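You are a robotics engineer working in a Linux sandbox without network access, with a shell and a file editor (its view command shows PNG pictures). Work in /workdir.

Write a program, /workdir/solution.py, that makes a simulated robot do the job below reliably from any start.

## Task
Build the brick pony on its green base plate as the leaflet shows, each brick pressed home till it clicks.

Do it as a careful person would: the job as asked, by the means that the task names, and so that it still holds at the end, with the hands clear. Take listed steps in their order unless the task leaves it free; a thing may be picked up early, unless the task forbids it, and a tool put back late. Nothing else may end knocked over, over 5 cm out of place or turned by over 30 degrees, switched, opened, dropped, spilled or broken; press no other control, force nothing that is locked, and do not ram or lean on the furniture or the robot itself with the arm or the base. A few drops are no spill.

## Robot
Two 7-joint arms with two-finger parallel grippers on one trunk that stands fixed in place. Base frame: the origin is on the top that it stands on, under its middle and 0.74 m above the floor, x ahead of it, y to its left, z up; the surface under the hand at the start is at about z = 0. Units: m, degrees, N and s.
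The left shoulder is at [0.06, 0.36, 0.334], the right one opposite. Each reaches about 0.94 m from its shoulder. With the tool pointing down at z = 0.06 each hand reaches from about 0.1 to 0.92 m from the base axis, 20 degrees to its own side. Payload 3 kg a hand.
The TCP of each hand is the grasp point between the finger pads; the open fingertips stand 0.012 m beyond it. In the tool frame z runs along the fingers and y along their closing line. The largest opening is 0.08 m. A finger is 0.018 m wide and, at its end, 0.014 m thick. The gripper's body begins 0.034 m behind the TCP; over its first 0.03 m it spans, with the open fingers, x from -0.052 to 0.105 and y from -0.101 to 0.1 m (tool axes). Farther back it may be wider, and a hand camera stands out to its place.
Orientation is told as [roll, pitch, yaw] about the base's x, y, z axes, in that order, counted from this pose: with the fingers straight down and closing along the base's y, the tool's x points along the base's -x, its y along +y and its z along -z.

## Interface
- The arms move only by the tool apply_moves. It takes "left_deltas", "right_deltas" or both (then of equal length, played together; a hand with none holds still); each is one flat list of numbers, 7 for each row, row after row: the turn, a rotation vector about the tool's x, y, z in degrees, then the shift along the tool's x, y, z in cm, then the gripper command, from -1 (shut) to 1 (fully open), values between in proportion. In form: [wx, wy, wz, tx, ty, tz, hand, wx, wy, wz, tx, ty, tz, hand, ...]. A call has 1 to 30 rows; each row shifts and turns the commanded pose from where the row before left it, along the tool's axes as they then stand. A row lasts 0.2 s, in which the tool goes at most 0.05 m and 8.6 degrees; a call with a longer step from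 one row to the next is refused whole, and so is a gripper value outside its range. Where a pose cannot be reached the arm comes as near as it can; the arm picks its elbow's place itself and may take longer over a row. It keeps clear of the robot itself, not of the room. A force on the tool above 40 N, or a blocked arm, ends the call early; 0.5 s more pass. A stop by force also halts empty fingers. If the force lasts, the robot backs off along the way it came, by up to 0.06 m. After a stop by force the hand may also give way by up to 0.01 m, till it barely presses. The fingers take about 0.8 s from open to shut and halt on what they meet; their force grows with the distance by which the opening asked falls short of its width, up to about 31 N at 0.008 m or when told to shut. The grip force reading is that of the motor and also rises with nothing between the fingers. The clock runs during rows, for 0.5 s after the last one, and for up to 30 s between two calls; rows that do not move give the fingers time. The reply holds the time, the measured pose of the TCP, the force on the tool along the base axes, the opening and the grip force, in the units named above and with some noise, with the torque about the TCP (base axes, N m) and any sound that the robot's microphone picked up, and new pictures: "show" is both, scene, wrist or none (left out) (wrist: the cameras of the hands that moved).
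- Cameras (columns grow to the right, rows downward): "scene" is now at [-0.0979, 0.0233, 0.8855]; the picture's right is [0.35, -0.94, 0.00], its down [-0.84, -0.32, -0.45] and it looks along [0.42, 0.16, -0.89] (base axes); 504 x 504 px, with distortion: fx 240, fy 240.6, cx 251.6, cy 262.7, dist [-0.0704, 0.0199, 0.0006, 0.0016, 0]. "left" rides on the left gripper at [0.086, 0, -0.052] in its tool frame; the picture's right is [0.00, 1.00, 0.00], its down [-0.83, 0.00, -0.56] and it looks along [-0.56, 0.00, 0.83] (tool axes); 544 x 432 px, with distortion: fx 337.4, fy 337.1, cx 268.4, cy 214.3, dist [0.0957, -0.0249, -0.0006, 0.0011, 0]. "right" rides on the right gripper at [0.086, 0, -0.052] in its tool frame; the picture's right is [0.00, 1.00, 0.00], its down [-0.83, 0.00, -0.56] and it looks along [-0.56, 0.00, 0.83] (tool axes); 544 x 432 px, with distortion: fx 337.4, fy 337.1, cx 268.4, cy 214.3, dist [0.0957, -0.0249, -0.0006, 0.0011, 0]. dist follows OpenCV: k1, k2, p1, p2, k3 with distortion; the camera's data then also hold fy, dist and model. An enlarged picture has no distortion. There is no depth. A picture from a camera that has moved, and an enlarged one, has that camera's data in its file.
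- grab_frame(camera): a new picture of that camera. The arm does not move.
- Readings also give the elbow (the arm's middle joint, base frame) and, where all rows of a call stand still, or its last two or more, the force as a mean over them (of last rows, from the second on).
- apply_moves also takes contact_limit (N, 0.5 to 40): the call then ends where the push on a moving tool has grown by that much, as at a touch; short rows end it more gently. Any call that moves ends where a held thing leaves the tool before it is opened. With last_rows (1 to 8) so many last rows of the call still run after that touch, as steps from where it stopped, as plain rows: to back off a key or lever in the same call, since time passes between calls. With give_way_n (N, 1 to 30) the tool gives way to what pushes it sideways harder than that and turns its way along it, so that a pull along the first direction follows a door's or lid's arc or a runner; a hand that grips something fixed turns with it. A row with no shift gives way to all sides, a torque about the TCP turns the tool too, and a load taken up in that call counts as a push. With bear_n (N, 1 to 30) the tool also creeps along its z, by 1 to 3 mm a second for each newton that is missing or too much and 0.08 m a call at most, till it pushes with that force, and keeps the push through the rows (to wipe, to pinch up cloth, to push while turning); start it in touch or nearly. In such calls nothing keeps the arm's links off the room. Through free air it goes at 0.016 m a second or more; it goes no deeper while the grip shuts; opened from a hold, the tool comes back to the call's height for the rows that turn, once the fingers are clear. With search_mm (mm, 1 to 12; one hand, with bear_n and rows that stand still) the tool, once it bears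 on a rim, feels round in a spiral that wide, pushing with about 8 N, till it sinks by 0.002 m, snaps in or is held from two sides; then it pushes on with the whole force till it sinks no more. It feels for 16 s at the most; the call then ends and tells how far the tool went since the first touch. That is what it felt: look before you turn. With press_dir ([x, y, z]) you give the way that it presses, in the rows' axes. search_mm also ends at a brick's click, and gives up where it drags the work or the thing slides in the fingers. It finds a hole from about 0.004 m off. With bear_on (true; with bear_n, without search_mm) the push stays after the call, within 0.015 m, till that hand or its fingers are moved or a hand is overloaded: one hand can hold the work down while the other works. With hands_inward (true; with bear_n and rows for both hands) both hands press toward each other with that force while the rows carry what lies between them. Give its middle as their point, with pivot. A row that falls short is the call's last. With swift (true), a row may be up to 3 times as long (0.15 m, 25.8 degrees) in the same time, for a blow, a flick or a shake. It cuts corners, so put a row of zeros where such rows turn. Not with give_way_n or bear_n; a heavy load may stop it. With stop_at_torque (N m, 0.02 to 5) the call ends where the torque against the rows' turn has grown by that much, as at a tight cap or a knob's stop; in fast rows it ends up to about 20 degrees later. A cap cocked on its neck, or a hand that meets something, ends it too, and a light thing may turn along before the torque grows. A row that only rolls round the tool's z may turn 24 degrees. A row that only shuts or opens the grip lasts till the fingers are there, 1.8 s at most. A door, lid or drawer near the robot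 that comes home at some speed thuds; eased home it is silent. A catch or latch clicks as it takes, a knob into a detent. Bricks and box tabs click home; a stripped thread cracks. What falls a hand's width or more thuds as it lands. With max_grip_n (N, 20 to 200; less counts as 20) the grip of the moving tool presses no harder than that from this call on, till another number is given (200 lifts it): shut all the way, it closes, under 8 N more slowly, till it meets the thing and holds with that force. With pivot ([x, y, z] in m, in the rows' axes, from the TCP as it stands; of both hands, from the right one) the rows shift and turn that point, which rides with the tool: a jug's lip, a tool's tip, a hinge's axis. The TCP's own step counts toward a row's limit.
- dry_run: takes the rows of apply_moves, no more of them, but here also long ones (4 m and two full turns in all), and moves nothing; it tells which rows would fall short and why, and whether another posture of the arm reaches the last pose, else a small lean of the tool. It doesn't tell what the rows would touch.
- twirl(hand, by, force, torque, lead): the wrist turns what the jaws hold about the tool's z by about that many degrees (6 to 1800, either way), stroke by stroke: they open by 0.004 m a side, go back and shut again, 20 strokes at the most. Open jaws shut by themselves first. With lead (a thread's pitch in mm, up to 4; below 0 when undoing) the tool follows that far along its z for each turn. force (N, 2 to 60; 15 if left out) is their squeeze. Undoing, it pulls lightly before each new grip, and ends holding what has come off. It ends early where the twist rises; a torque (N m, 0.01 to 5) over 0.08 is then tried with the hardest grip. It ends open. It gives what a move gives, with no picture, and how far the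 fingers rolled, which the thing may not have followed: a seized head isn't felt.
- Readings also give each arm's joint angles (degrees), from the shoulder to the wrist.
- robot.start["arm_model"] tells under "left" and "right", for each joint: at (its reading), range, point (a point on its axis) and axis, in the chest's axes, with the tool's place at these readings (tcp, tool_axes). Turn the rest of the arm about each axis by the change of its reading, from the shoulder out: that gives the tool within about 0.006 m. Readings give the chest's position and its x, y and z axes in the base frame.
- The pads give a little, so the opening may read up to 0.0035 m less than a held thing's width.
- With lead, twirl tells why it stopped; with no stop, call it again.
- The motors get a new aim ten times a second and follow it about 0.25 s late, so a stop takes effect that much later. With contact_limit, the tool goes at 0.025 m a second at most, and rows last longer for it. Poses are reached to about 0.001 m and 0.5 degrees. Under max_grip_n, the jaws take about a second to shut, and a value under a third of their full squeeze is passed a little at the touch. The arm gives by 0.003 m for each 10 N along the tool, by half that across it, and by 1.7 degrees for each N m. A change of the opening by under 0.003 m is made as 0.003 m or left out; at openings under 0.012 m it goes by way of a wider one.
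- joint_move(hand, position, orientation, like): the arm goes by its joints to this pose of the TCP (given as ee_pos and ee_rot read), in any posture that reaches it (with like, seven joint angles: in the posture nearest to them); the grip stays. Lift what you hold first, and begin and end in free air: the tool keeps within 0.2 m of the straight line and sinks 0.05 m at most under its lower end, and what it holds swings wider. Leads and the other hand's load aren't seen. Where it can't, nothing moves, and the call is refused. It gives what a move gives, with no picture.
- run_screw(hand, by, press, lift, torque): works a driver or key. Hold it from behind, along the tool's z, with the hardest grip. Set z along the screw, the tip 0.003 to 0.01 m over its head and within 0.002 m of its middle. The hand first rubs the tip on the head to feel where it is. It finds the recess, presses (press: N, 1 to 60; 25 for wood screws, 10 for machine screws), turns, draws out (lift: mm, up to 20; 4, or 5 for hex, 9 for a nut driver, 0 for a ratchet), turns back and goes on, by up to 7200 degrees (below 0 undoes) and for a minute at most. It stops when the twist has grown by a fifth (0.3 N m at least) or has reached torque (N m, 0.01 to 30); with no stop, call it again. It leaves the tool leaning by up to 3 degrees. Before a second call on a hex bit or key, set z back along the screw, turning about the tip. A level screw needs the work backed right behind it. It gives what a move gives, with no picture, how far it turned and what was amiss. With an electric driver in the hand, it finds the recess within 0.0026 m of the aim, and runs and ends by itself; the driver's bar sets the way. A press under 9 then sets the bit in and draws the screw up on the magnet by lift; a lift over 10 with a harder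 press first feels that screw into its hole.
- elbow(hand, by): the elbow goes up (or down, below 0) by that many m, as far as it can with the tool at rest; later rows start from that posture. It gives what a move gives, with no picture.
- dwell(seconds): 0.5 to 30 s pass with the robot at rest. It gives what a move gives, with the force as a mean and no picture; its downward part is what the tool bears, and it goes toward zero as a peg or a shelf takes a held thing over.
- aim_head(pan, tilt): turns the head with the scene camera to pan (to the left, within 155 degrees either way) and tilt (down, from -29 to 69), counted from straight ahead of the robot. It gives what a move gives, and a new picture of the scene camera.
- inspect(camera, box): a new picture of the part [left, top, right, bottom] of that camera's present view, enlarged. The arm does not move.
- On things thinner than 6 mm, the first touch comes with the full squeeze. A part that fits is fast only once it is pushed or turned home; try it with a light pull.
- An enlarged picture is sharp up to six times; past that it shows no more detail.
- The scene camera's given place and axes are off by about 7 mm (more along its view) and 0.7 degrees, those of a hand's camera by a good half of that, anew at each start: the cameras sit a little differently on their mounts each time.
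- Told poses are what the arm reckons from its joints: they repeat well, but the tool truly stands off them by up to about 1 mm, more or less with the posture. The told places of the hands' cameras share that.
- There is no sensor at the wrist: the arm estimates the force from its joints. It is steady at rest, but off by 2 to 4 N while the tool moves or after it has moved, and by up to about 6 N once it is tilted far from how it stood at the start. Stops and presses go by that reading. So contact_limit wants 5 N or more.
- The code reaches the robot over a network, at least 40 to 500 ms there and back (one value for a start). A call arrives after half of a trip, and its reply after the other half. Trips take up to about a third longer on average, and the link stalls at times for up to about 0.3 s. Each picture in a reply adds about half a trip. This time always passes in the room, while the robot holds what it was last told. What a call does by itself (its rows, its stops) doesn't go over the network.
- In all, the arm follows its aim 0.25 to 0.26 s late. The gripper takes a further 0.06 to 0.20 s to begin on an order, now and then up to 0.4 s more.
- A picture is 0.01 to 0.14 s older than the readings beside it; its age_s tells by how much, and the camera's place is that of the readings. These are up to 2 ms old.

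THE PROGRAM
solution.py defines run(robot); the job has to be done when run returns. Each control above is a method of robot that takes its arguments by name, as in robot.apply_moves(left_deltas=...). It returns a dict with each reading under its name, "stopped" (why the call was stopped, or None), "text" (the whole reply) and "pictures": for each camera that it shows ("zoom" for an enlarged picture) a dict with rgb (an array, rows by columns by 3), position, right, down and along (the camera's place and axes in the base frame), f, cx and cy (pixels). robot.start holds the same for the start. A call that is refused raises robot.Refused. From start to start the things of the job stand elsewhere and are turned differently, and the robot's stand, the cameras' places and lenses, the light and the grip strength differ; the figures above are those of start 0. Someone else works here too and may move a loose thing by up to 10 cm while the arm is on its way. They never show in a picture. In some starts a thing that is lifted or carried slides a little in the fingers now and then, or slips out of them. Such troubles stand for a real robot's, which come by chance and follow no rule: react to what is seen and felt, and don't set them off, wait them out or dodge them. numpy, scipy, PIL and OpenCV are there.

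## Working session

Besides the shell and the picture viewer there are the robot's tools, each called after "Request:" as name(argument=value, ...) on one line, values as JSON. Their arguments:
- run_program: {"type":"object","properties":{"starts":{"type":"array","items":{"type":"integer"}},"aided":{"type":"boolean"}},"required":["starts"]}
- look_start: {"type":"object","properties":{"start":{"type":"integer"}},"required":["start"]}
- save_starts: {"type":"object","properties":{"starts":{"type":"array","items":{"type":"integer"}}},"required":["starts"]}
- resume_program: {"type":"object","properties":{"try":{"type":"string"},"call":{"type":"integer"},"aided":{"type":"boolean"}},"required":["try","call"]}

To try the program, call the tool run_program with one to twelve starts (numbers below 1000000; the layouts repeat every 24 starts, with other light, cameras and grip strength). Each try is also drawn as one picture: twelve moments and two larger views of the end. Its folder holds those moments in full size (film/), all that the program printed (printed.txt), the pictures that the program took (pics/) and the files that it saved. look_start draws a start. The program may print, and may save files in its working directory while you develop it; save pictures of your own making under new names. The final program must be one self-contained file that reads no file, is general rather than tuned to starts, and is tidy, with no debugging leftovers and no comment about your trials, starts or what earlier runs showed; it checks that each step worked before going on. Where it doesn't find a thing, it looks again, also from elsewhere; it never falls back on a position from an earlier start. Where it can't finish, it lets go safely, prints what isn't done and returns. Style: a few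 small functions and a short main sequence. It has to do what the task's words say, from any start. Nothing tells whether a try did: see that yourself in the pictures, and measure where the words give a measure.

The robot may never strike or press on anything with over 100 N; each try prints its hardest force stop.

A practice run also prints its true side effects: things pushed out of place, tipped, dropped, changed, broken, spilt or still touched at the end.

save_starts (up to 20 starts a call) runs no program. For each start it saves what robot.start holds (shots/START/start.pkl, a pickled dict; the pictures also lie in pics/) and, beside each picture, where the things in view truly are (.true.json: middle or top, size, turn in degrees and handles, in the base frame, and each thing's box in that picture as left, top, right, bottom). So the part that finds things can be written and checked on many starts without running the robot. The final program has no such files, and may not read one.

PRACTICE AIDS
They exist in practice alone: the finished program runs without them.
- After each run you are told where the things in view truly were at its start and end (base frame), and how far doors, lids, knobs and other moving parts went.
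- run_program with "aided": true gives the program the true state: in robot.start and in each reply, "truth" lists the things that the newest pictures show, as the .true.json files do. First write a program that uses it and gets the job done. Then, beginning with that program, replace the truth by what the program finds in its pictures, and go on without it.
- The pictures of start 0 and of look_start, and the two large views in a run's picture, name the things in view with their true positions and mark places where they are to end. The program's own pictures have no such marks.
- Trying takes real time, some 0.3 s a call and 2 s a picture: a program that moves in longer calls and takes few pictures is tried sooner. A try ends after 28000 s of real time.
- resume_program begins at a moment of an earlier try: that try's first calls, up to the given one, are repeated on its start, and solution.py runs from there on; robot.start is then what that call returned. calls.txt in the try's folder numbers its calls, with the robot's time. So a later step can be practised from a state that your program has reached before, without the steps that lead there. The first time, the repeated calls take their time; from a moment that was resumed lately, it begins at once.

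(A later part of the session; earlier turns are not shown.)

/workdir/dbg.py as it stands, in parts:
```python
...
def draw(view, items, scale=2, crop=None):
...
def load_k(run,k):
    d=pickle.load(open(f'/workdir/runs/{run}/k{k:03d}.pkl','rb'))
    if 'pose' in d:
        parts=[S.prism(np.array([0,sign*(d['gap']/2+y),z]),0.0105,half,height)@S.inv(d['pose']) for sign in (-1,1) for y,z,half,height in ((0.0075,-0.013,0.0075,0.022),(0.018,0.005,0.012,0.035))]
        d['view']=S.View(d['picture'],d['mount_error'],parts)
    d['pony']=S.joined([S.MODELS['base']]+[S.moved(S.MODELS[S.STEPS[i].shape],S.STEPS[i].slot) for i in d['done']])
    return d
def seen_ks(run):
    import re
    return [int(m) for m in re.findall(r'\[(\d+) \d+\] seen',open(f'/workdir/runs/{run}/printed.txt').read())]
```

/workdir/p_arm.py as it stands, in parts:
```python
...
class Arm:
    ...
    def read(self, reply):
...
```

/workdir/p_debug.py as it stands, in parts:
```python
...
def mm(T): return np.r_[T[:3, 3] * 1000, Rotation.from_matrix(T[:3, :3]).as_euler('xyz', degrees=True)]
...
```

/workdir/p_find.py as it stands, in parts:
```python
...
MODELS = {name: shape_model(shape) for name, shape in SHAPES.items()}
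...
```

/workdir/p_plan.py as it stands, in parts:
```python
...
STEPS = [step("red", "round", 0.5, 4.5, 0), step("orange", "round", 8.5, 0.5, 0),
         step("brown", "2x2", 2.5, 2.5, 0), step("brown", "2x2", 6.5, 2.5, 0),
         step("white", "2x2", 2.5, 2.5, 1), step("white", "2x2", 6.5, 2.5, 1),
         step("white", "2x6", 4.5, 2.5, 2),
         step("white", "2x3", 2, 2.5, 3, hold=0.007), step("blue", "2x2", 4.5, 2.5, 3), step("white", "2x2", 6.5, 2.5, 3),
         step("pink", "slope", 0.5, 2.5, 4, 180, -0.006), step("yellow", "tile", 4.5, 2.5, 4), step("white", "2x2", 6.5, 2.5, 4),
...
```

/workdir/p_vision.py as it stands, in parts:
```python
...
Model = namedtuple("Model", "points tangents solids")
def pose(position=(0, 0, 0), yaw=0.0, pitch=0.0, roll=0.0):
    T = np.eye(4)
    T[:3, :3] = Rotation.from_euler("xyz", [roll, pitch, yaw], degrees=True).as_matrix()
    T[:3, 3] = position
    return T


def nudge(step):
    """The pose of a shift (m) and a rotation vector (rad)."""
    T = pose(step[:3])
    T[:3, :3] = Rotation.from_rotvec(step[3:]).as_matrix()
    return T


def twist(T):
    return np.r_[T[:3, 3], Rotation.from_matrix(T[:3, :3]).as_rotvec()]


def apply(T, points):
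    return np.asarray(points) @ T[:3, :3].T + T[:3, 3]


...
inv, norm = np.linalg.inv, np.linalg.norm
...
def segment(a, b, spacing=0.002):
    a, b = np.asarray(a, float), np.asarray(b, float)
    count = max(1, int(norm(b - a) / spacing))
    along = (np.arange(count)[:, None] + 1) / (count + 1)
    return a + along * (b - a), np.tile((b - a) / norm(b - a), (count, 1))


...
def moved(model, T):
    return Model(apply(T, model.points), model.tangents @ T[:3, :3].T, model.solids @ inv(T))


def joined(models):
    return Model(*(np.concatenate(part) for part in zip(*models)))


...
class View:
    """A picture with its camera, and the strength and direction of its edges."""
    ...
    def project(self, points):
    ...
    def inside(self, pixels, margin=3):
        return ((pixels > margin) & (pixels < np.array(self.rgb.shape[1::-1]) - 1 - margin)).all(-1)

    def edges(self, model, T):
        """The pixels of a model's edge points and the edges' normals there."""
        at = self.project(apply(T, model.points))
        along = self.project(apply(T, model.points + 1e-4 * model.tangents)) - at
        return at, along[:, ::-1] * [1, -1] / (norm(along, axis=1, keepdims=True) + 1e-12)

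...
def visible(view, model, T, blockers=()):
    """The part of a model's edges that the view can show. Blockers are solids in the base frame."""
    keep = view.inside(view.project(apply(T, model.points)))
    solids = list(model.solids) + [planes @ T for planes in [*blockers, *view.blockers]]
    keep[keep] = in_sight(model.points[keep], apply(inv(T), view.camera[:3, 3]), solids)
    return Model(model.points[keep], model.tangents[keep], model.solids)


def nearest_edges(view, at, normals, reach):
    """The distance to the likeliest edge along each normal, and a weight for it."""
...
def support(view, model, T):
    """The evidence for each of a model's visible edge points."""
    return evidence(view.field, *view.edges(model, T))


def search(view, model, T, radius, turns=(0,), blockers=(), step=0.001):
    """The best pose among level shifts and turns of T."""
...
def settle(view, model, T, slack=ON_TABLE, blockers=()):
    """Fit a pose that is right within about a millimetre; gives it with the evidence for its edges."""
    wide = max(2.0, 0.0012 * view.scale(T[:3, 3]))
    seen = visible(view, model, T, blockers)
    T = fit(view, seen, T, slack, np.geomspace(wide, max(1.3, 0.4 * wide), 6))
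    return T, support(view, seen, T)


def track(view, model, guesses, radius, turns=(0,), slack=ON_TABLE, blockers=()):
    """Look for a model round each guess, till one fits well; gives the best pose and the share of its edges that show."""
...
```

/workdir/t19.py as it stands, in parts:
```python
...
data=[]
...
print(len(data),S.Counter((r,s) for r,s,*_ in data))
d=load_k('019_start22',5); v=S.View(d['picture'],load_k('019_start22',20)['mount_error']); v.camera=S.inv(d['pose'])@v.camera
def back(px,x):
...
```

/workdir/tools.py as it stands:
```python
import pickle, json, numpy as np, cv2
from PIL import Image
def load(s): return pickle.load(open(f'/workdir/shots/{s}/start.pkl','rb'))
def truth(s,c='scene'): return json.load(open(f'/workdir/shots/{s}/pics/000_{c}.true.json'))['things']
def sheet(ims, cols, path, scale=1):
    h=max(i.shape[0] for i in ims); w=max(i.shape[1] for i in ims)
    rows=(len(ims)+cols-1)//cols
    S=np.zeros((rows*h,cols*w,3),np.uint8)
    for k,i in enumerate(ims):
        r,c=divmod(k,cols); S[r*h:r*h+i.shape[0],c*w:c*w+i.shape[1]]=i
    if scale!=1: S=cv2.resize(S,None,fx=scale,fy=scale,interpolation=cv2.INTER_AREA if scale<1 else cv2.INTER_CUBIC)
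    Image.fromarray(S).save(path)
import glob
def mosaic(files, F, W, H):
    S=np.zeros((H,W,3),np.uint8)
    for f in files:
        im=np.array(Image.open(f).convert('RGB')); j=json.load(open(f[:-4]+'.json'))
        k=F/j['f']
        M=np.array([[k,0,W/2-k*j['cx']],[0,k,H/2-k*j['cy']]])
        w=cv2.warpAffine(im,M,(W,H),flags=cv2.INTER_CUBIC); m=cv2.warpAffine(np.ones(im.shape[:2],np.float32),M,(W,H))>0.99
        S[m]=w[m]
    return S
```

```bash
cd /workdir && cut -c1-200 runs/013_start1/printed.txt | head -30; cat e3.py | head -50
```

```text
right [ 359.9 -280.   300.2   -0.1  -45.1   90.1] [  11.   -41.5  -18.8  165.4   37.4   63.  -113. ] [0.]
left [359.9  19.8 220.2   0.1  -0.1   0. ] [ 46.   -6.3   2.6 144.3   0.3  42.1  48.4] [0.]
left [359.8  19.6 220.2  -0.1  -0.3  89.9] [ 110.2  -12.9  -62.1  143.7  -16.9   43.8 -209. ] [0.04]
left [360.2  19.8 220.4  -0.1   0.  -90. ] [ 50.1  -6.2  -1.5 144.2  -0.1  42.2 -41.3] [0.]
left [249.5 659.8 380.1  -0.1   0.   56.9] [-56.9 -36.8  -0.7 146.1  -0.4  70.6  -0.4] [0.]
refused it found no way there; nothing moved
right [ 359.9 -280.   300.2   -0.1  -45.1   90.1] [  11.   -41.5  -18.8  165.4   37.4   63.  -113. ] [0.25]
right [ 200.     0.3  249.5    0.   -39.7 -179.9] [  60.8   -7.4   -6.2  140.9   31.9   74.5 -141.8] [0.]
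right [ 250.  -660.4  380.     0.1   -0.   -57.2] [-56.9 -36.6  -0.7 146.   -0.3  70.6  -0.1] [0.]
left [304.5  81.9 149.    0.3  -0.1 -11.9] [ 45.8  -9.    3.1 161.5   0.5  27.6  36.6] [0.]
[304.9  81.3  22.7   0.    0.  -12.2] [-0.4  1.6  7.9] joint angles: [-56.9, -36.5, -0.7, 146.0, -0.3, 70.6, -0.2]
right_elbow: [-0.0069, -0.258, 0.637]
left joints allow a turn about the tool's z of: [300.0, -130.0]
chest position: [-0.0, -0.0001, 0.3339]
chest axes: [[1.0, 0.0, 0.0001], [0.0, 1.0, 0.0], [-0.0001, 0.0, 1.0]]
head pan, tilt: [5.2, 65.6]
[333.9  81.4  22.6   0.    0.  -12.3] [0.5 2.2 8.2]
[335.  130.8  22.7   0.    0.   27.8] [ 2.7 -1.4  8.6]
dict_keys(['stopped', 'text', 'taken', 'pictures'])

def run(robot):
    bench = Bench(robot); BENCH.append(bench); bench.upright = []
    arm = bench.arms[0]; bench.park(bench.arms[1])
    def show(tag, ref):
        d = inv(ref) @ arm.pose
        return "%s %5.1f %5.1f %5.1f (%4.1f %4.1f)" % (tag, *mm(d)[:5])
    for x, y in ((0.38, 0.0), (0.45, 0.3)):
        H = pose((x, y, 0.12), arm.bearing(np.array([x, y, 0.1])))
        bench.travel(arm, raised(H, 0.03)); arm.move(H, stride=0.008); ref = arm.pose
        print("at", x, y, show("goal", H))
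        o = []
        for _ in range(3): arm.read(robot.dwell(seconds=2)); o.append(show("", ref))
        print("dwell", " |".join(o))
        for name, v in (("x", (1, 0, 0)), ("y", (0, 1, 0))):
            ref = arm.pose; o = []
            for sgn in [1] * 6 + [-1] * 8:
                arm.shift(ref[:3, :3] @ v * 0.0002 * sgn); o.append("%.1f/%.1f/%.1f" % tuple(mm(inv(ref) @ arm.pose)[:3]))
            print(name, " ".join(o))
        arm.shift(np.array([0, 0, -0.004])); ref = arm.pose; o = []
        for i in range(6):
            arm.shift(np.array([0, 0, -0.0015])); o.append("%.1f/%.1f/%.1f" % tuple(mm(inv(ref) @ arm.pose)[:3]))
        print("down", " ".join(o))
        for name, v in (("x", (1, 0, 0)), ("y", (0, 1, 0))):
            ref = arm.pose; o = []
            for sgn in [1] * 4 + [-1] * 5:
                arm.shift(ref[:3, :3] @ v * 0.0002 * sgn + [0, 0, -0.002]); o.append("%.1f/%.1f/%.1f" % tuple(mm(inv(ref) @ arm.pose)[:3]))
            print("down+" + name, " ".join(o))
        for name, v in (("x", (1, 0, 0)), ("y", (0, 1, 0))):
            o = []
            for i, sgn in enumerate([0, 0, 1, 1, 1, 1, -1, -1, -1, -1]):
                back = np.array([-0.003, -0.003, 0.005]); step = ref[:3, :3] @ v * 0.0002 * sgn
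                R = arm.pose[:3, :3]
                arm.send([row(np.r_[back, 0, 0, 0]), STILL, row(np.r_[-back / 2, 0, 0, 0]), row(np.r_[-back / 2 + step @ R, 0, 0, 0]), STILL])
                if i == 0: ref = arm.pose
                o.append("%.1f/%.1f/%.1f" % tuple(mm(inv(ref) @ arm.pose)[:3]))
            print("again+" + name, " ".join(o))
    print("." * 100)
```

```bash
cd /workdir && export OMP_NUM_THREADS=1 && python - <<'EOF'
s=open('t19.py').read()
s=s[:s.index("d=load_k('019_start22',5)")]+'''
def model(P,gap):
    tip,top,pad,out,neck,slope,far=P/1000
    n=-0.009
    segs=[((n,0.001,tip),(n,out,tip)),((n,pad,tip),(n,pad,top)),((n,out,tip),(n,out,top)),((n,0,top),(n,neck,top)),((far,0,top),(far,neck,top)),((n,neck,top),(far,neck,top)),
          ((n,neck,top),(n,neck+slope,top+0.012)),((far,neck,top),(far,neck+slope,top+0.012))]
    pts,tan=[],[]
    for sg in (-1,1):
        for a,b in segs:
            p,q=[(np.array(c)+[0,gap/2,0])*[1,sg,1] for c in (a,b)]
            t=np.linspace(0.12,0.88,8)[:,None]; pts.append(p+t*(q-p)); tan.append(np.tile((q-p)/S.norm(q-p),(8,1)))
    return S.Model(np.concatenate(pts),np.concatenate(tan),np.zeros((0,18,4)))
P=np.array([-9.4,5.8,9.3,14.1,8,6,9.])
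keys=sorted({(r,s) for r,s,*_ in data}); D={k:np.zeros(6) for k in keys}
for it,reach in enumerate((5,4,3,2,2,1.5,1.5,1.5)):
    obs=[]
    for run,side,gap,H,view,cal in data:
        at,nr=view.edges(model(P,gap),H@S.nudge(D[run,side])); miss,w=S.nearest_edges(view,at,nr,reach); w=w*view.inside(at)
        obs.append((at+miss[:,None]*nr,nr,w))
    def res(x):
        ms={g:model(x[:7],g).points for g in {d[2] for d in data}}
        Ts={k:S.nudge(x[7+6*i:13+6*i]/1000) for i,k in enumerate(keys)}
        return np.concatenate([(((view.project(S.apply(H@Ts[run,side],ms[gap]))-tg)*nr).sum(1)*np.sqrt(w)) for (run,side,gap,H,view,cal),(tg,nr,w) in zip(data,obs)]+[x[7:]*np.tile([2,2,2,.3,.3,.3],len(keys))])
    r=S.least_squares(res,np.r_[P,np.ravel([D[k] for k in keys])*1000],loss='soft_l1',f_scale=0.4,max_nfev=2); P=r.x[:7]
    D={k:r.x[7+6*i:13+6*i]/1000 for i,k in enumerate(keys)}
    print(it,np.median(abs(r.fun)),P,flush=True)
for k in keys: print(k,S.mm(S.nudge(D[k])))
e=np.array([S.support(view,model(P,gap),H@S.nudge(D[run,side])) for run,side,gap,H,view,cal in data]).reshape(len(data),2,-1,8)
print(e.mean((0,1,3)).round(2))
ims=[]
for i in (3,40,70,100):
    run,side,gap,H,view,cal=data[i]; ims.append(draw(view,[(view.edges(model(P,gap),H@S.nudge(D[run,side]))[0],)],3,(0,290,544,432)))
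sheet(ims,1,'v/a.png')
'''
open('t19.py','w').write(s)
EOF
timeout 570 python t19.py
```

```text
113 Counter({('019_start22', 'left'): 22, ('019_start19', 'left'): 22, ('019_start3', 'left'): 22, ('019_start19', 'right'): 16, ('018_start22', 'right'): 11, ('019_start22', 'right'): 11, ('018_start17', 'right'): 9})
0 0.5551158890207399 [-9.27  5.69  9.28 14.17  8.31  7.42  9.31]
1 0.46782734044934304 [-9.32  5.81  9.29 14.15  8.1   6.44  8.65]
2 0.43914836446314515 [-9.31  5.77  9.29 14.15  8.16  7.12  8.88]
3 0.3985792223628941 [-9.34  5.83  9.31 14.17  8.13  7.    8.54]
4 0.3879126277736094 [-9.33  5.85  9.31 14.17  8.12  7.03  8.44]
5 0.3798964127219303 [-9.34  5.87  9.31 14.18  8.11  7.04  8.36]
6 0.37772660710529965 [-9.34  5.89  9.32 14.19  8.1   7.05  8.29]
7 0.3754338644074744 [-9.34  5.9   9.32 14.19  8.09  7.06  8.24]
('018_start17', 'right') [ 0.05 -0.03 -0.05 -0.15 -0.54 -0.37]
('018_start22', 'right') [ 0.1  -0.06 -0.12  0.02 -0.49  0.32]
('019_start19', 'left') [-0.08  0.19  0.34 -0.09 -0.39 -0.23]
('019_start19', 'right') [-0.17  0.01  0.18  0.02 -0.35  0.2 ]
('019_start22', 'left') [ 0.04 -0.   -0.23  0.19 -0.58  0.18]
('019_start22', 'right') [ 0.09 -0.   -0.23  0.   -0.59  0.21]
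('019_start3', 'left') [-0.14  0.08  0.24  0.14 -0.17 -0.12]
[0.87 0.99 0.88 0.72 0.73 0.95 0.73 0.13]
```

View /workdir/v/a.png

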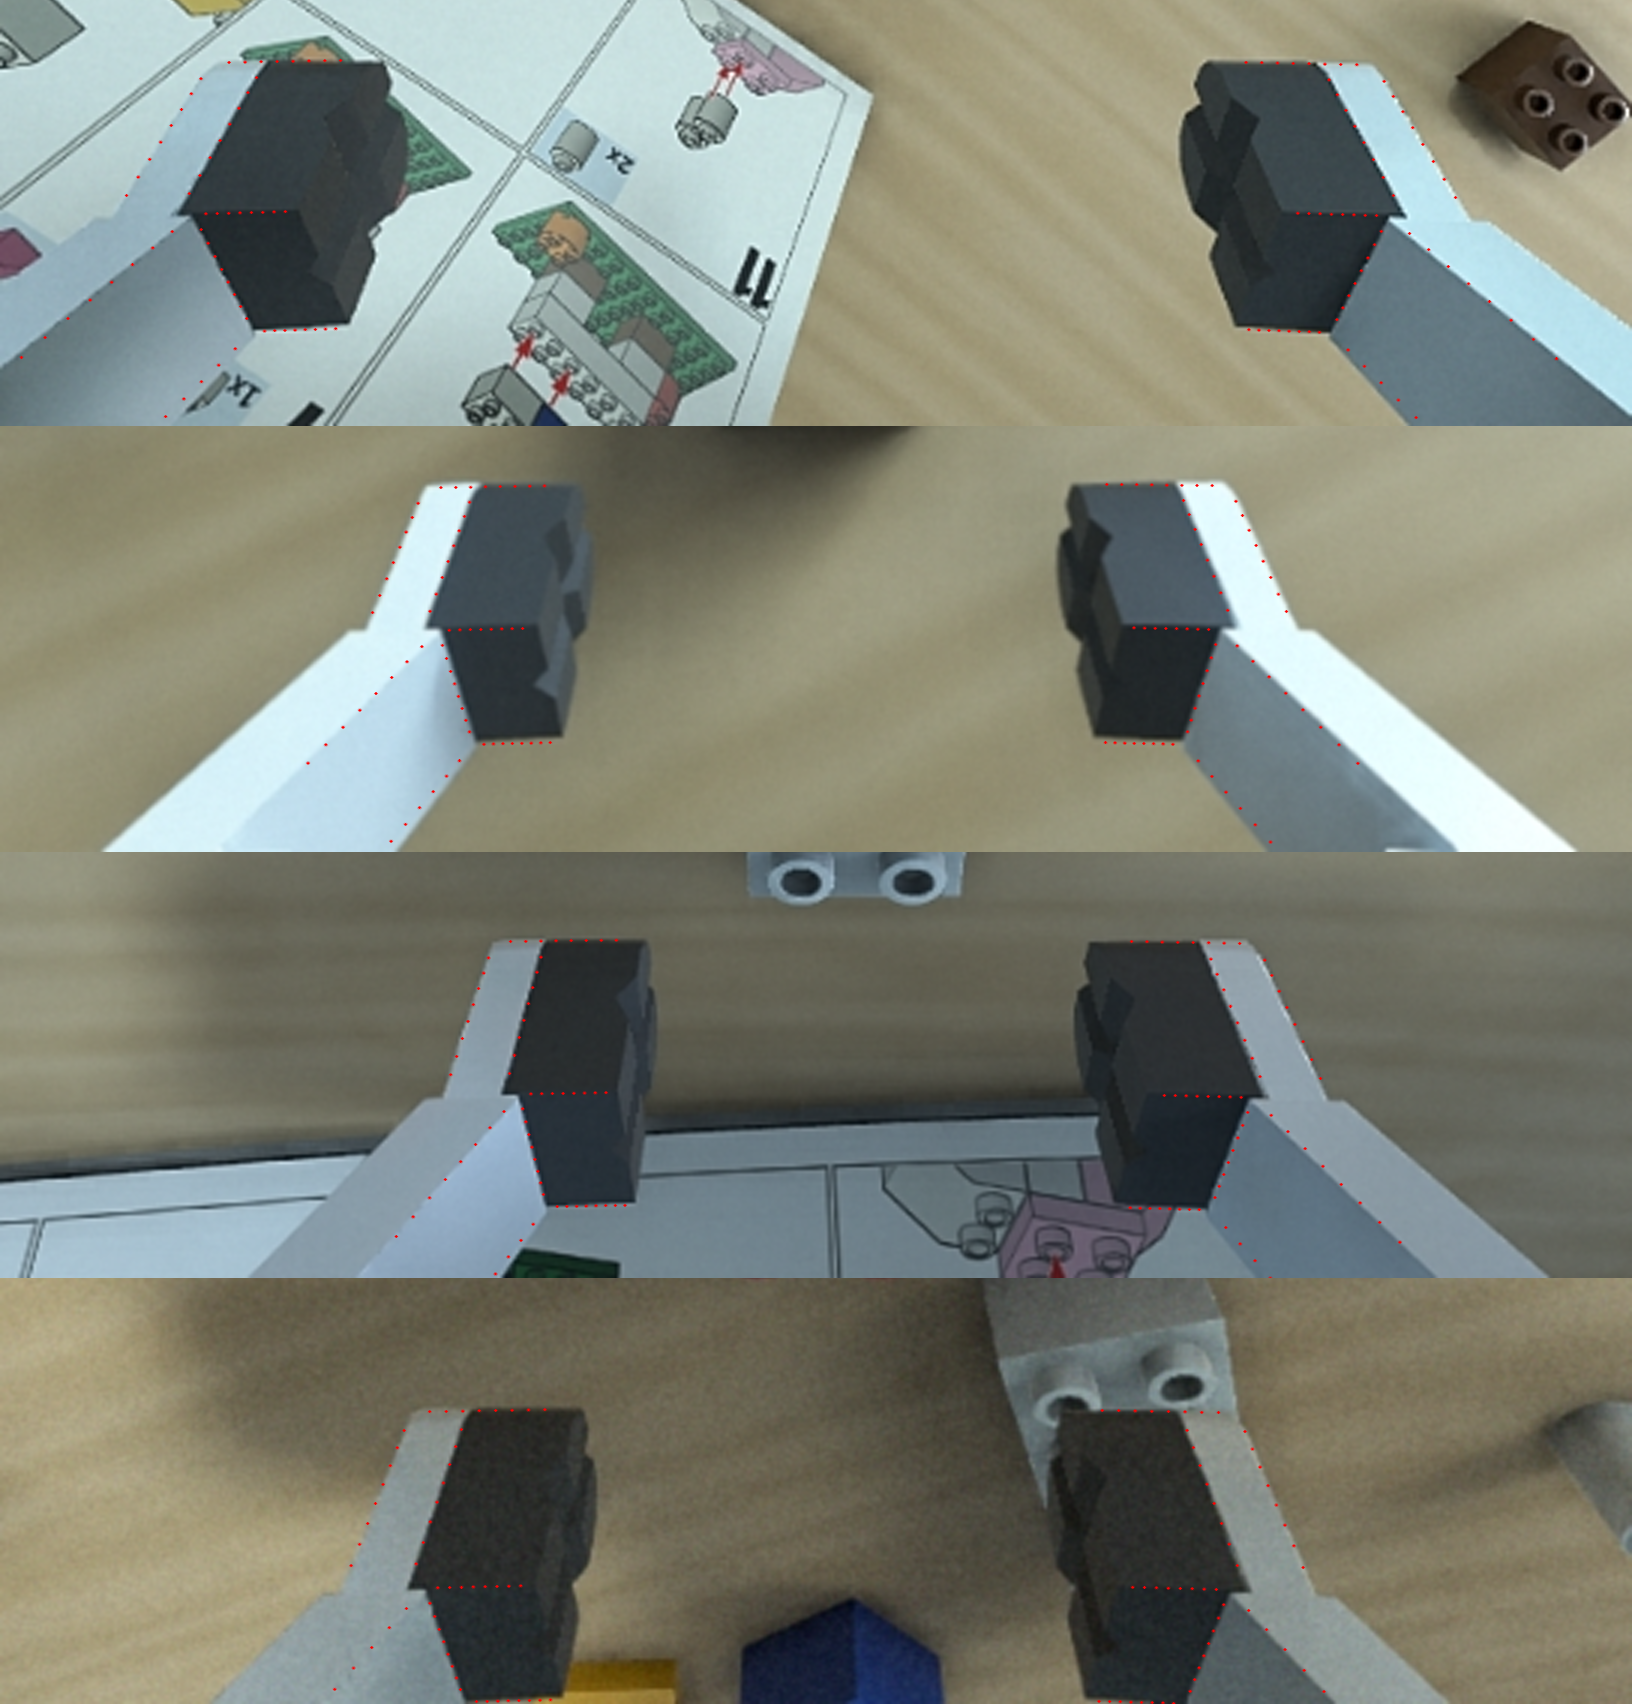

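```bash
cd /workdir && export OMP_NUM_THREADS=1 && cat > t20.py <<'EOF'
from dbg import *
import sys,time
np.set_printoptions(formatter={'float':lambda x:'%5.2f'%x},linewidth=170)
def pads(gap):
    tip, top, near, far = -0.00934, 0.0059, -0.009, 0.0085
    lines = np.array([((near, 0.001, tip), (near, 0.0142, tip)), ((near, 0.0093, tip), (near, 0.0093, top)), ((near, 0.0142, tip), (near, 0.0142, top)),
             ((near, 0, top), (near, 0.0081, top)), ((near, 0.0081, top), (far, 0.0081, top)), ((far, 0.0081, top), (far, 0, top))]) + [0, gap / 2, 0]
    edges=[S.segment(a*[1,s,1],b*[1,s,1],0.001) for a,b in lines for s in (-1,1)]
    return S.Model(*(np.concatenate(p) for p in zip(*edges)), np.zeros((0,18,4)))
def calib(pics,rot):
    out=[]
    for p,H,gap in pics:
        v=S.View(p); v.camera=S.inv(H)@v.camera
        T,sh=S.track(v,pads(gap),[S.pose((0,0,z*0.002)) for z in (0,1,-1,2,-2,3,-3,4,-4)],0.012,(0,),np.array([1,1,1,rot,rot,rot]))
        out.append((sh,S.twist(T)))
    T=S.nudge(np.median([o[1] for o in out],0))
    return S.inv(v.camera)@S.inv(T)@v.camera,[o[0] for o in out],np.ptp([o[1] for o in out],axis=0)*1000,v.camera
if __name__=='__main__':
  for rot in (0.002,0.006):
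    print('rot',rot)
    for run in ['018_start17','019_start22','019_start19','019_start3']:
        ds=[pickle.load(open(f,'rb')) for f in sorted(glob.glob(f'runs/{run}/k*.pkl'))[1:40]]
        for side in ('left','right'):
            mine=[d for d in ds if d['side']==side]
            cal=[d['mount_error'] for d in mine if abs(d['mount_error']-np.eye(4)).max()>1e-9]
            if not cal: continue
            t=time.time(); E,sh,sp,C=calib([(d['picture'],d['pose'],d['gap']) for d in mine[:5]],rot)
            Dh=C@E@S.inv(cal[0])@S.inv(C)
            print(run,side,'at tcp',S.mm(Dh),'plate rot',S.mm(C@cal[0]@S.inv(C))[3:],np.array(sh),'%.1fs'%(time.time()-t))
EOF
timeout 570 python t20.py
```

```text
rot 0.002
018_start17 right at tcp [-0.06  0.20  0.05  0.06  0.13  0.12] plate rot [-0.08 -0.11 -0.09] [ 0.93  0.90  0.97  0.93  0.95] 0.5s
019_start22 left at tcp [ 0.00 -0.20  0.23 -0.03 -0.12  0.18] plate rot [ 0.05  0.16 -0.22] [ 0.80  0.89  0.95  0.96  0.95] 0.8s
019_start19 left at tcp [ 0.21 -0.17 -0.18 -0.08  0.16  0.20] plate rot [ 0.11 -0.13 -0.23] [ 0.82  0.87  0.95  0.97  0.97] 0.4s
019_start3 left at tcp [ 0.10 -0.06 -0.22 -0.15  0.31  0.15] plate rot [ 0.10 -0.28 -0.13] [ 0.73  0.85  0.92  0.93  0.94] 0.6s
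rot 0.006
018_start17 right at tcp [-0.06  0.15  0.05  0.13  0.31  0.25] plate rot [-0.08 -0.11 -0.09] [ 0.93  0.90  0.97  0.93  0.95] 0.4s
019_start22 left at tcp [-0.01 -0.14  0.22 -0.13  0.10  0.03] plate rot [ 0.05  0.16 -0.22] [ 0.80  0.89  0.95  0.96  0.95] 0.8s
019_start19 left at tcp [ 0.20 -0.13 -0.18 -0.08  0.36  0.09] plate rot [ 0.11 -0.13 -0.23] [ 0.82  0.87  0.95  0.97  0.97] 0.4s
019_start3 left at tcp [ 0.09 -0.02 -0.24 -0.19  0.43  0.10] plate rot [ 0.10 -0.28 -0.13] [ 0.73  0.85  0.92  0.93  0.94] 0.6s
```

```bash
cd /workdir && export OMP_NUM_THREADS=1 && sed -n '/=== step 17/,$p' runs/019_start19/printed.txt | grep -v colours | cut -c1-140 | sed -n '8,62p'; python - <<'EOF'
from dbg import *
ims=[]
m=S.MODELS['peg']
for run,k in (('019_start19',123),('019_start19',127),('019_start19',129),('019_start19',131),('019_start22',105),('019_start22',119)):
    d=load_k(run,k); v=d['view']; H=d['pose']
    if not d['load']: print('noload',k); continue
    T,sh=S.track(v,m,[H@S.pose((0,0,z))@d['load'][1] for z in (0,-.002)],0.003,(0,),S.IN_HAND)
    print(run,k,S.mm(S.inv(H)@T),sh)
    c=v.project(S.apply(T,[0,0,0.012])).astype(int)
    ims.append(draw(v,[(v.edges(S.visible(v,m,T),T)[0],)],5,(c[0]-55,c[1]-55,c[0]+55,c[1]+55)))
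sheet(ims,3,'v/a.png')
EOF
```

```text
[106 1138]   miss 1 [-0.06  0.36  0.04] -0.19 [-0.05  0.41]
[106 1139]   push [ 0.13 -0.08  4.16 -0.15  0.41  0.09] [0.  1.3 7.3]
[106 1140]   push [-0.27 -0.28  4.16 -0.15  0.41  0.09] [-0.7  1.2 11.8]
[106 1142]   push [-0.27 -0.38  4.16 -0.15  0.41  0.09] [-1.8  3.5 17.7]
[106 1143] TROUBLE the left hand did not get to its place: None
[107 1146] set down [320.    60.     0.     0.     0.   130.88]
[107 1161] === step 17 pink plate
[107 1161] pick pink plate left [320.    60.    13.2    0.     0.   -49.12] hold [  0.    0.   13.2   0.    0.  180. ]
[108 1167] piece [ 0.48  0.12 -0.    0.    0.   -0.18] 0.89
[108 1171] grip 0.0307 [0.2 0.1 0.2 0.4 0.2 0.1] [-0.13  1.43  1.8 ]
[109 1180] held [ 0.93 -0.05 -0.21  0.03  0.08  0.13] 0.80
[109 1180] plate [-0.03  0.2   0.09 -0.17  0.01 -0.04] 0.68
[110 1183] plate [-0.15 -0.45 -0.08 -0.16 -0.01  0.02] 0.77
[110 1185]   miss 1 [0.57 0.21 0.03] -0.05 [ 0.13 -0.07]
[110 1186]   push [-0.94 -0.44  4.07  0.13  0.03  0.05] [-1.3  2.6  5.1]
[110 1187]   push [-1.26 -0.76  4.07  0.03  0.13  0.05] [-2.1  2.4 10.6]
[110 1188]   push [-1.26 -0.86  4.07  0.03  0.13  0.05] [-3.5  5.  16.3]
[110 1190] TROUBLE the left hand did not get to its place: None
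[111 1193] set down [320.    60.     0.     0.     0.   130.92]
[111 1208] === step 17 pink plate
[111 1208] pick pink plate left [320.    60.    13.2    0.     0.   -49.08] hold [  0.    0.   13.2   0.    0.  180. ]
[112 1213] piece [ 1.02  0.55 -0.    0.    0.   -0.3 ] 0.87
[112 1218] grip 0.0307 [ 0.53  0.45 -0.6  -0.4   0.    0.07] [0.03 0.45 1.92]
[113 1224] held [ 0.73  0.63 -0.3  -0.14  0.11  0.25] 0.78
[113 1224] plate [ 0.04 -0.02  0.1  -0.21 -0.02  0.05] 0.69
[114 1227] plate [ 0.    0.29 -0.12  0.13 -0.09 -0.1 ] 0.75
[114 1229]   miss 1 [ 0.28 -0.   -0.37] -0.05 [-0.39  0.28]
[114 1231]   push [-0.32 -1.31  3.17 -0.38  0.38  0.05] [0.5 0.3 2.9]
[114 1232]   push [-0.4  -1.41  2.67 -0.39  0.28  0.05] [-0.4  2.5  6.9]
[114 1233]   push [-0.3  -1.51  2.37 -0.39  0.28  0.05] [-1.3  4.2 11.4]
[114 1234] told ['heard: click']
[114 1234]   push [-0.5  -1.62 -0.13 -0.39  0.28  0.05] [-1.7  4.6 10.1]
[115 1235] seen 0 [0.7 3.1 6.1]
[115 1239] === step 18 white peg
[115 1239] pick white peg left [328.15 365.95  18.    -0.    15.     0.64] hold [ 0.  0. 18.  0. 15.  0.]
[116 1250] piece [ 0.83  0.92 -0.   -0.   -0.    1.94] 0.86
[116 1254] grip 0.0148 [0.17 0.11 0.67 0.07 0.   0.11] [0.27 1.18 0.77]
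[116 1256] set down [320.    60.     0.     0.     0.    20.78]
[116 1268] === step 18 white peg
[116 1268] pick white peg left [320.    60.    18.     0.     0.    40.78] hold [  0.   0.  18.   0.   0. -70.]
[117 1274] piece [ 0.4  -0.    0.   -0.    0.    0.43] 0.87
[117 1278] grip 0.0148 [-0.24 -0.02  0.6   0.3   0.1  -0.1 ] [-0.04  1.77 -0.03]
[118 1284] held [ 1.06  0.12 -0.45 -0.03  0.42 -0.  ] 0.70
[118 1284] plate [-0.05  0.65  0.14  0.53  0.11 -0.12] 0.76
[119 1288] plate [-0.01  0.09  0.07  0.57  0.17 -0.02] 0.78
[119 1290]   miss 1 [-0.2   0.05 -0.29] 0.09 [-0.09 -0.28]
[119 1291]   push [ 0.07 -0.26  2.99 -0.05 -0.37 -0.09] [0.5 0.9 1.3]
[119 1292]   push [-0.16 -0.58  2.49 -0.09 -0.28 -0.19] [-0.3  1.5  4. ]
[119 1294]   push [ 0.24 -0.4   0.09 -0.09 -0.28 -0.19] [0.3 1.9 3.8]
[119 1295] told ['heard: click']
[119 1295]   push [-0.25 -0.9  -0.21 -0.09 -0.28 -0.19] [0.1 3.2 7.9]
[120 1296] seen 0 [0.  2.7 6. ]
[120 1300] === step 19 white peg
[120 1300] pick white peg left [ 69.57 222.94  18.    -0.    51.   -59.05] hold [  0.   0.  18.  -0.  51. -60.]
[121 1312] piece [ 0.79 -0.56 -0.   -0.    0.    1.84] 0.88
019_start19 123 [  1.65   0.14 -18.54   0.43   0.11  69.83] 0.6236942703026462
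019_start19 127 [  1.14   0.37 -19.72   0.36  -0.06 110.23] 0.7072131685801237
019_start19 129 [  1.1    0.13 -19.95   0.52  -0.15 110.23] 0.7324558202860311
019_start19 131 [  0.93   0.2  -19.74   0.55  -0.3  110.23] 0.6316245289376509
019_start22 105 [  1.48   0.44 -19.08   0.27   0.21  70.19] 0.5966109549691436
019_start22 119 [  1.     0.16 -18.86   0.57   0.04  70.01] 0.6913911680221279
```

View /workdir/v/a.png

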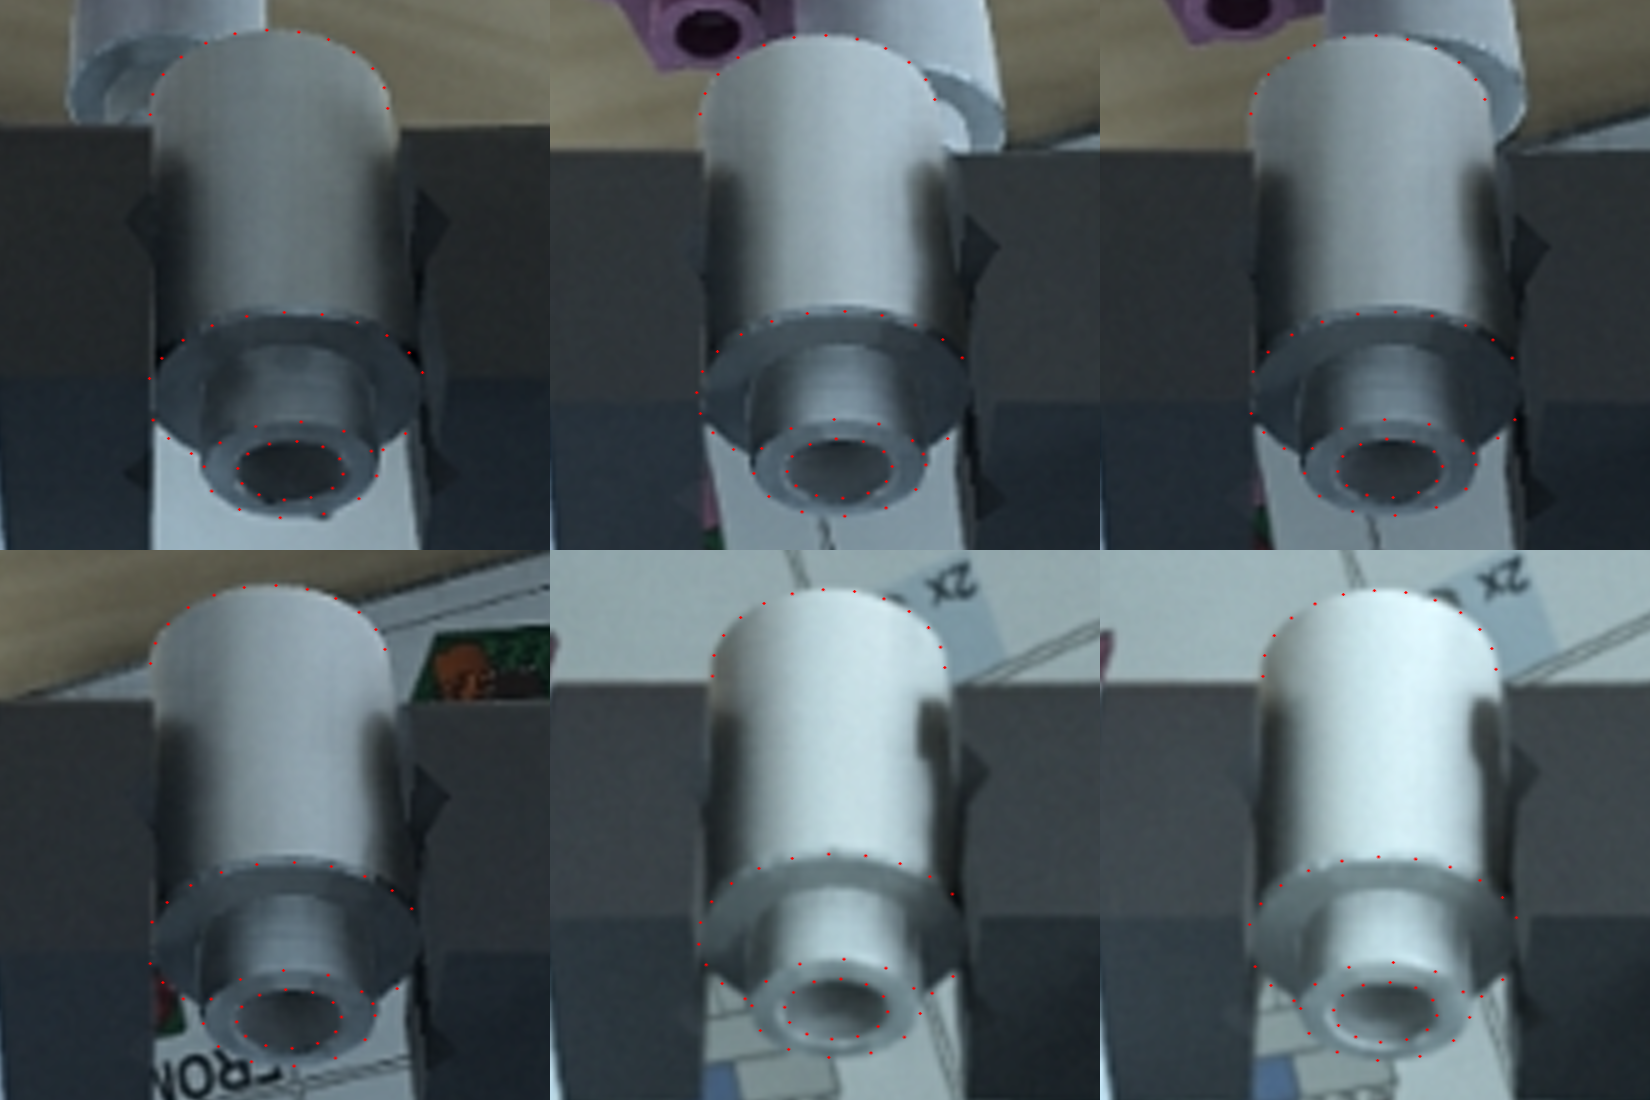

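```bash
cd /workdir && export OMP_NUM_THREADS=1 && cat > t21.py <<'EOF'
from dbg import *
import sys,re
np.set_printoptions(formatter={'float':lambda x:'%5.2f'%x},linewidth=200)
def near_fit(v,pony,plate,slot,bl,r=0.04,slack=np.array([1,1,1e-4,0.002,0.002,0.003])):
    m=S.moved(pony,S.inv(slot)); keep=S.norm(m.points,axis=1)<r
    m=S.Model(m.points[keep],m.tangents[keep],m.solids)
    T,votes=S.settle(v,m,plate@slot,slack,bl)
    return T,votes
for run in sys.argv[1:]:
    txt=open(f'runs/{run}/printed.txt').read(); seen=seen_ks(run)
    pre=sorted({int(k) for k in re.findall(r'\[(\d+) \d+\]   miss',txt)})
    for k in sorted(pre+seen):
        d=load_k(run,k); v=d['view']; shape,held=d['load']; H=d['pose']; n=len(d['done'])-(k in seen)
        if n<7: continue
        st=S.STEPS[n]; m=S.MODELS[shape]
        pony=S.joined([S.MODELS['base']]+[S.moved(S.MODELS[s.shape],s.slot) for s in S.STEPS[:n]])
        bl=m.solids@S.inv(H@held)
        plate,sh=S.track(v,pony,[d['plate']],0.003,(-1,0,1),S.NEARLY_FLAT,bl)
        T,votes=near_fit(v,pony,plate,st.slot,bl)
        whole=plate@st.slot; e=lambda A,B:np.r_[1000*(A-B)[:3,3]@H[:3,:3]]
        if k in seen:
            P,sp=S.track(v,m,[H@held],0.002,(0,),S.IN_HAND,pony.solids@S.inv(plate))
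            print(k,'      after: piece-whole',e(P,whole),'piece-near',e(P,T),'old piece-near',e(H@held,T),len(votes),'%.2f'%votes.mean())
        else:
            first=re.search(r'\[%d \d+\]   push \[(.*?)\]'%k,txt).group(1).split()
            ok=k+1 in seen
            print(k,'%-6s %-5s'%(st.colour,shape),'near-whole',e(T,whole),len(votes),'%.2f'%votes.mean(),'OK  ' if ok else 'FAIL','first push',(whole[:3,:3]@np.array(first[:3],float))@H[:3,:3])
EOF
timeout 570 python t21.py 019_start19 019_start22
```

```text
51 white  2x3   near-whole [ 0.10 -0.01  0.02] 82 0.80 OK   first push [-0.33 -0.13  3.55]
52       after: piece-whole [ 0.37  0.00  0.14] piece-near [ 0.28 -0.01  0.12] old piece-near [ 0.23  0.50  0.21] 65 0.85
55 blue   2x2   near-whole [ 0.03  0.04  0.03] 120 0.79 OK   first push [ 0.08  0.21  3.26]
56       after: piece-whole [ 0.22  0.00  0.19] piece-near [ 0.21 -0.02  0.18] old piece-near [ 0.29 -0.30  0.40] 121 0.84
59 white  2x2   near-whole [ 0.10 -0.01 -0.01] 69 0.84 OK   first push [-0.39  0.24  3.03]
60       after: piece-whole [ 0.42 -0.02 -0.08] piece-near [ 0.25  0.03 -0.07] old piece-near [ 0.16 -0.23 -0.47] 69 0.71
63 pink   slope near-whole [ 0.05  0.04 -0.00] 106 0.86 OK   first push [-0.22  0.70  2.81]
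64       after: piece-whole [ 0.23  0.02 -0.01] piece-near [ 0.18  0.02 -0.01] old piece-near [ 0.56 -0.17 -0.09] 91 0.83
74 yellow tile  near-whole [-0.01  0.03  0.04] 136 0.87 FAIL first push [-0.15  0.24  3.92]
78 yellow tile  near-whole [-0.03  0.04  0.04] 136 0.87 OK   first push [ 0.48  0.88  3.50]
79       after: piece-whole [-0.12  0.08 -0.05] piece-near [-0.12  0.07 -0.09] old piece-near [ 0.35 -0.25 -0.10] 186 0.88
83 white  2x2   near-whole [ 0.01 -0.06 -0.01] 51 0.72 OK   first push [-0.19  0.01  2.58]
84       after: piece-whole [ 0.35 -0.02  0.11] piece-near [ 0.51  0.05  0.13] old piece-near [ 0.89 -0.21  0.36] 35 0.93
87 white  2x3   near-whole [ 0.30 -0.05 -0.01] 75 0.82 OK   first push [ 0.10  0.03  2.98]
88       after: piece-whole [ 0.69  0.00  0.13] piece-near [ 0.58  0.07  0.14] old piece-near [ 0.45 -0.07 -0.04] 55 0.77
92 white  1x2   near-whole [-0.00  0.06 -0.00] 124 0.82 OK   first push [ 0.18  0.22  2.87]
93       after: piece-whole [ 0.28  0.10 -0.12] piece-near [ 0.25  0.03 -0.11] old piece-near [ 0.21  0.11 -0.39] 114 0.87
97 pink   slope near-whole [-0.04  0.00  0.03] 143 0.80 OK   first push [-0.37  0.56  3.26]
98       after: piece-whole [-0.05  0.24  0.03] piece-near [ 0.03  0.23  0.01] old piece-near [ 0.44  0.36  0.00] 142 0.83
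102 white  slope near-whole [-0.20  0.09  0.01] 68 0.53 OK   first push [ 0.24 -0.48  2.37]
103       after: piece-whole [ 0.07  0.23 -0.15] piece-near [-0.06  0.09 -0.15] old piece-near [ 0.41  0.36 -0.09] 90 0.60
106 pink   plate near-whole [-0.02 -0.39 -0.00] 131 0.33 FAIL first push [-0.12  0.07  4.16]
110 pink   plate near-whole [ 0.04 -0.11 -0.00] 130 0.35 FAIL first push [ 0.92  0.46  4.07]
114 pink   plate near-whole [ 0.04 -0.80  0.00] 122 0.34 OK   first push [ 0.34  1.32  3.16]
115       after: piece-whole [ 0.73  1.39 -0.33] piece-near [ 0.70  2.18 -0.34] old piece-near [ 0.43  2.48 -0.28] 104 0.38
119 white  peg   near-whole [-0.00  0.07 -0.01] 351 0.75 OK   first push [ 0.29  0.01  2.99]
120       after: piece-whole [ 3.22  0.03 -1.87] piece-near [ 3.25 -0.04 -1.87] old piece-near [ 1.26  0.00 -0.10] 290 0.74
124 white  peg   near-whole [-0.02  0.10  0.01] 271 0.72 FAIL first push [ 0.39 -0.25  3.57]
128 white  peg   near-whole [-0.04  0.08 -0.01] 259 0.71 FAIL first push [ 0.06  0.12  3.40]
130 white  peg   near-whole [-0.06  0.08 -0.00] 260 0.69 FAIL first push [-0.62 -0.26  3.25]
134 white  peg   near-whole [-0.06  0.06 -0.00] 251 0.74 FAIL first push [ 0.21  0.06  3.53]
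138 white  peg   near-whole [-0.04  0.09 -0.01] 258 0.69 FAIL first push [-1.08  0.43  3.42]
53 white  2x3   near-whole [-0.07 -0.01  0.01] 78 0.80 OK   first push [ 0.18 -0.43  3.12]
54       after: piece-whole [ 0.19 -0.02  0.09] piece-near [ 0.22  0.00  0.08] old piece-near [ 0.52 -0.11 -0.24] 63 0.87
57 blue   2x2   near-whole [-0.01  0.00  0.04] 128 0.76 OK   first push [-0.75  0.05  3.50]
58       after: piece-whole [ 0.44  0.11 -0.05] piece-near [ 0.45  0.11 -0.10] old piece-near [ 0.69  0.25  0.20] 150 0.80
61 white  2x2   near-whole [ 0.19  0.09  0.03] 113 0.58 OK   first push [-0.55 -0.12  2.93]
62       after: piece-whole [-0.04  0.18  0.29] piece-near [-0.22  0.07  0.25] old piece-near [-0.37 -0.05 -0.03] 144 0.66
65 pink   slope near-whole [ 0.08 -0.11  0.00] 25 0.94 OK   first push [-0.42 -0.55  2.31]
66       after: piece-whole [-1.11 -0.14 -0.88] piece-near [-0.39 -0.26 -0.93] old piece-near [-0.97 -0.55 -1.32] 15 0.97
69 yellow tile  near-whole [ 0.08  0.11  0.02] 134 0.76 OK   first push [-0.02 -0.13  2.78]
70       after: piece-whole [ 0.23 -0.06 -0.39] piece-near [-0.03 -0.12 -0.38] old piece-near [ 0.53 -0.46 -1.12] 170 0.81
74 white  2x2   near-whole [ 0.22  0.11  0.01] 56 0.61 OK   first push [ 0.46 -0.39  2.93]
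75       after: piece-whole [-0.05  0.12  0.30] piece-near [ 0.14 -0.08  0.30] old piece-near [-0.04 -0.03  0.34] 35 0.89
78 white  2x3   near-whole [-0.10 -0.02  0.01] 79 0.76 OK   first push [-0.29 -0.29  3.13]
79       after: piece-whole [ 0.14  0.08 -0.19] piece-near [ 0.24  0.09 -0.19] old piece-near [ 0.56  0.15  0.05] 54 0.65
82 white  1x2   near-whole [-0.36  0.02  0.02] 147 0.71 FAIL first push [-0.10 -1.29  3.97]
86 white  1x2   near-whole [-0.28 -0.00  0.02] 141 0.71 OK   first push [-0.15 -0.27  3.06]
87       after: piece-whole [ 0.38 -0.15 -0.16] piece-near [ 0.64 -0.14 -0.20] old piece-near [ 0.51 -0.25 -0.22] 136 0.78
90 pink   slope near-whole [-0.02 -0.00  0.02] 143 0.76 OK   first push [-0.23 -0.06  2.60]
91       after: piece-whole [ 0.32  0.19  0.18] piece-near [ 0.34  0.16  0.16] old piece-near [ 0.18  0.26  0.09] 143 0.79
94 white  slope near-whole [-0.07  0.03  0.01] 68 0.55 FAIL first push [-0.48  0.02  3.63]
98 white  slope near-whole [-0.16  0.01  0.01] 73 0.55 OK   first push [-0.30  0.13  2.74]
99       after: piece-whole [-0.51  0.16  0.06] piece-near [-0.52  0.12  0.05] old piece-near [-0.34 -0.25 -0.16] 94 0.71
102 pink   plate near-whole [ 0.07 -0.36 -0.02] 74 0.83 OK   first push [ 0.44 -0.21  2.50]
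103       after: piece-whole [ 0.62 -0.17 -0.33] piece-near [ 0.62  0.01 -0.32] old piece-near [ 0.29  0.24 -0.64] 122 0.70
106 white  peg   near-whole [ 0.05  0.05 -0.01] 356 0.68 FAIL first push [-0.49  0.47  3.81]
110 white  peg   near-whole [ 0.16 -0.03  0.00] 355 0.68 FAIL first push [ 0.60 -0.13  3.42]
114 white  peg   near-whole [ 1.64 -0.34  0.01] 353 0.69 FAIL first push [ 0.73 -1.61  3.38]
116 white  peg   near-whole [ 1.82 -0.08 -0.02] 355 0.66 FAIL first push [-0.34 -0.68  3.75]
120 white  peg   near-whole [ 1.83 -0.10 -0.01] 350 0.67 FAIL first push [ 0.18 -0.11  3.77]
```

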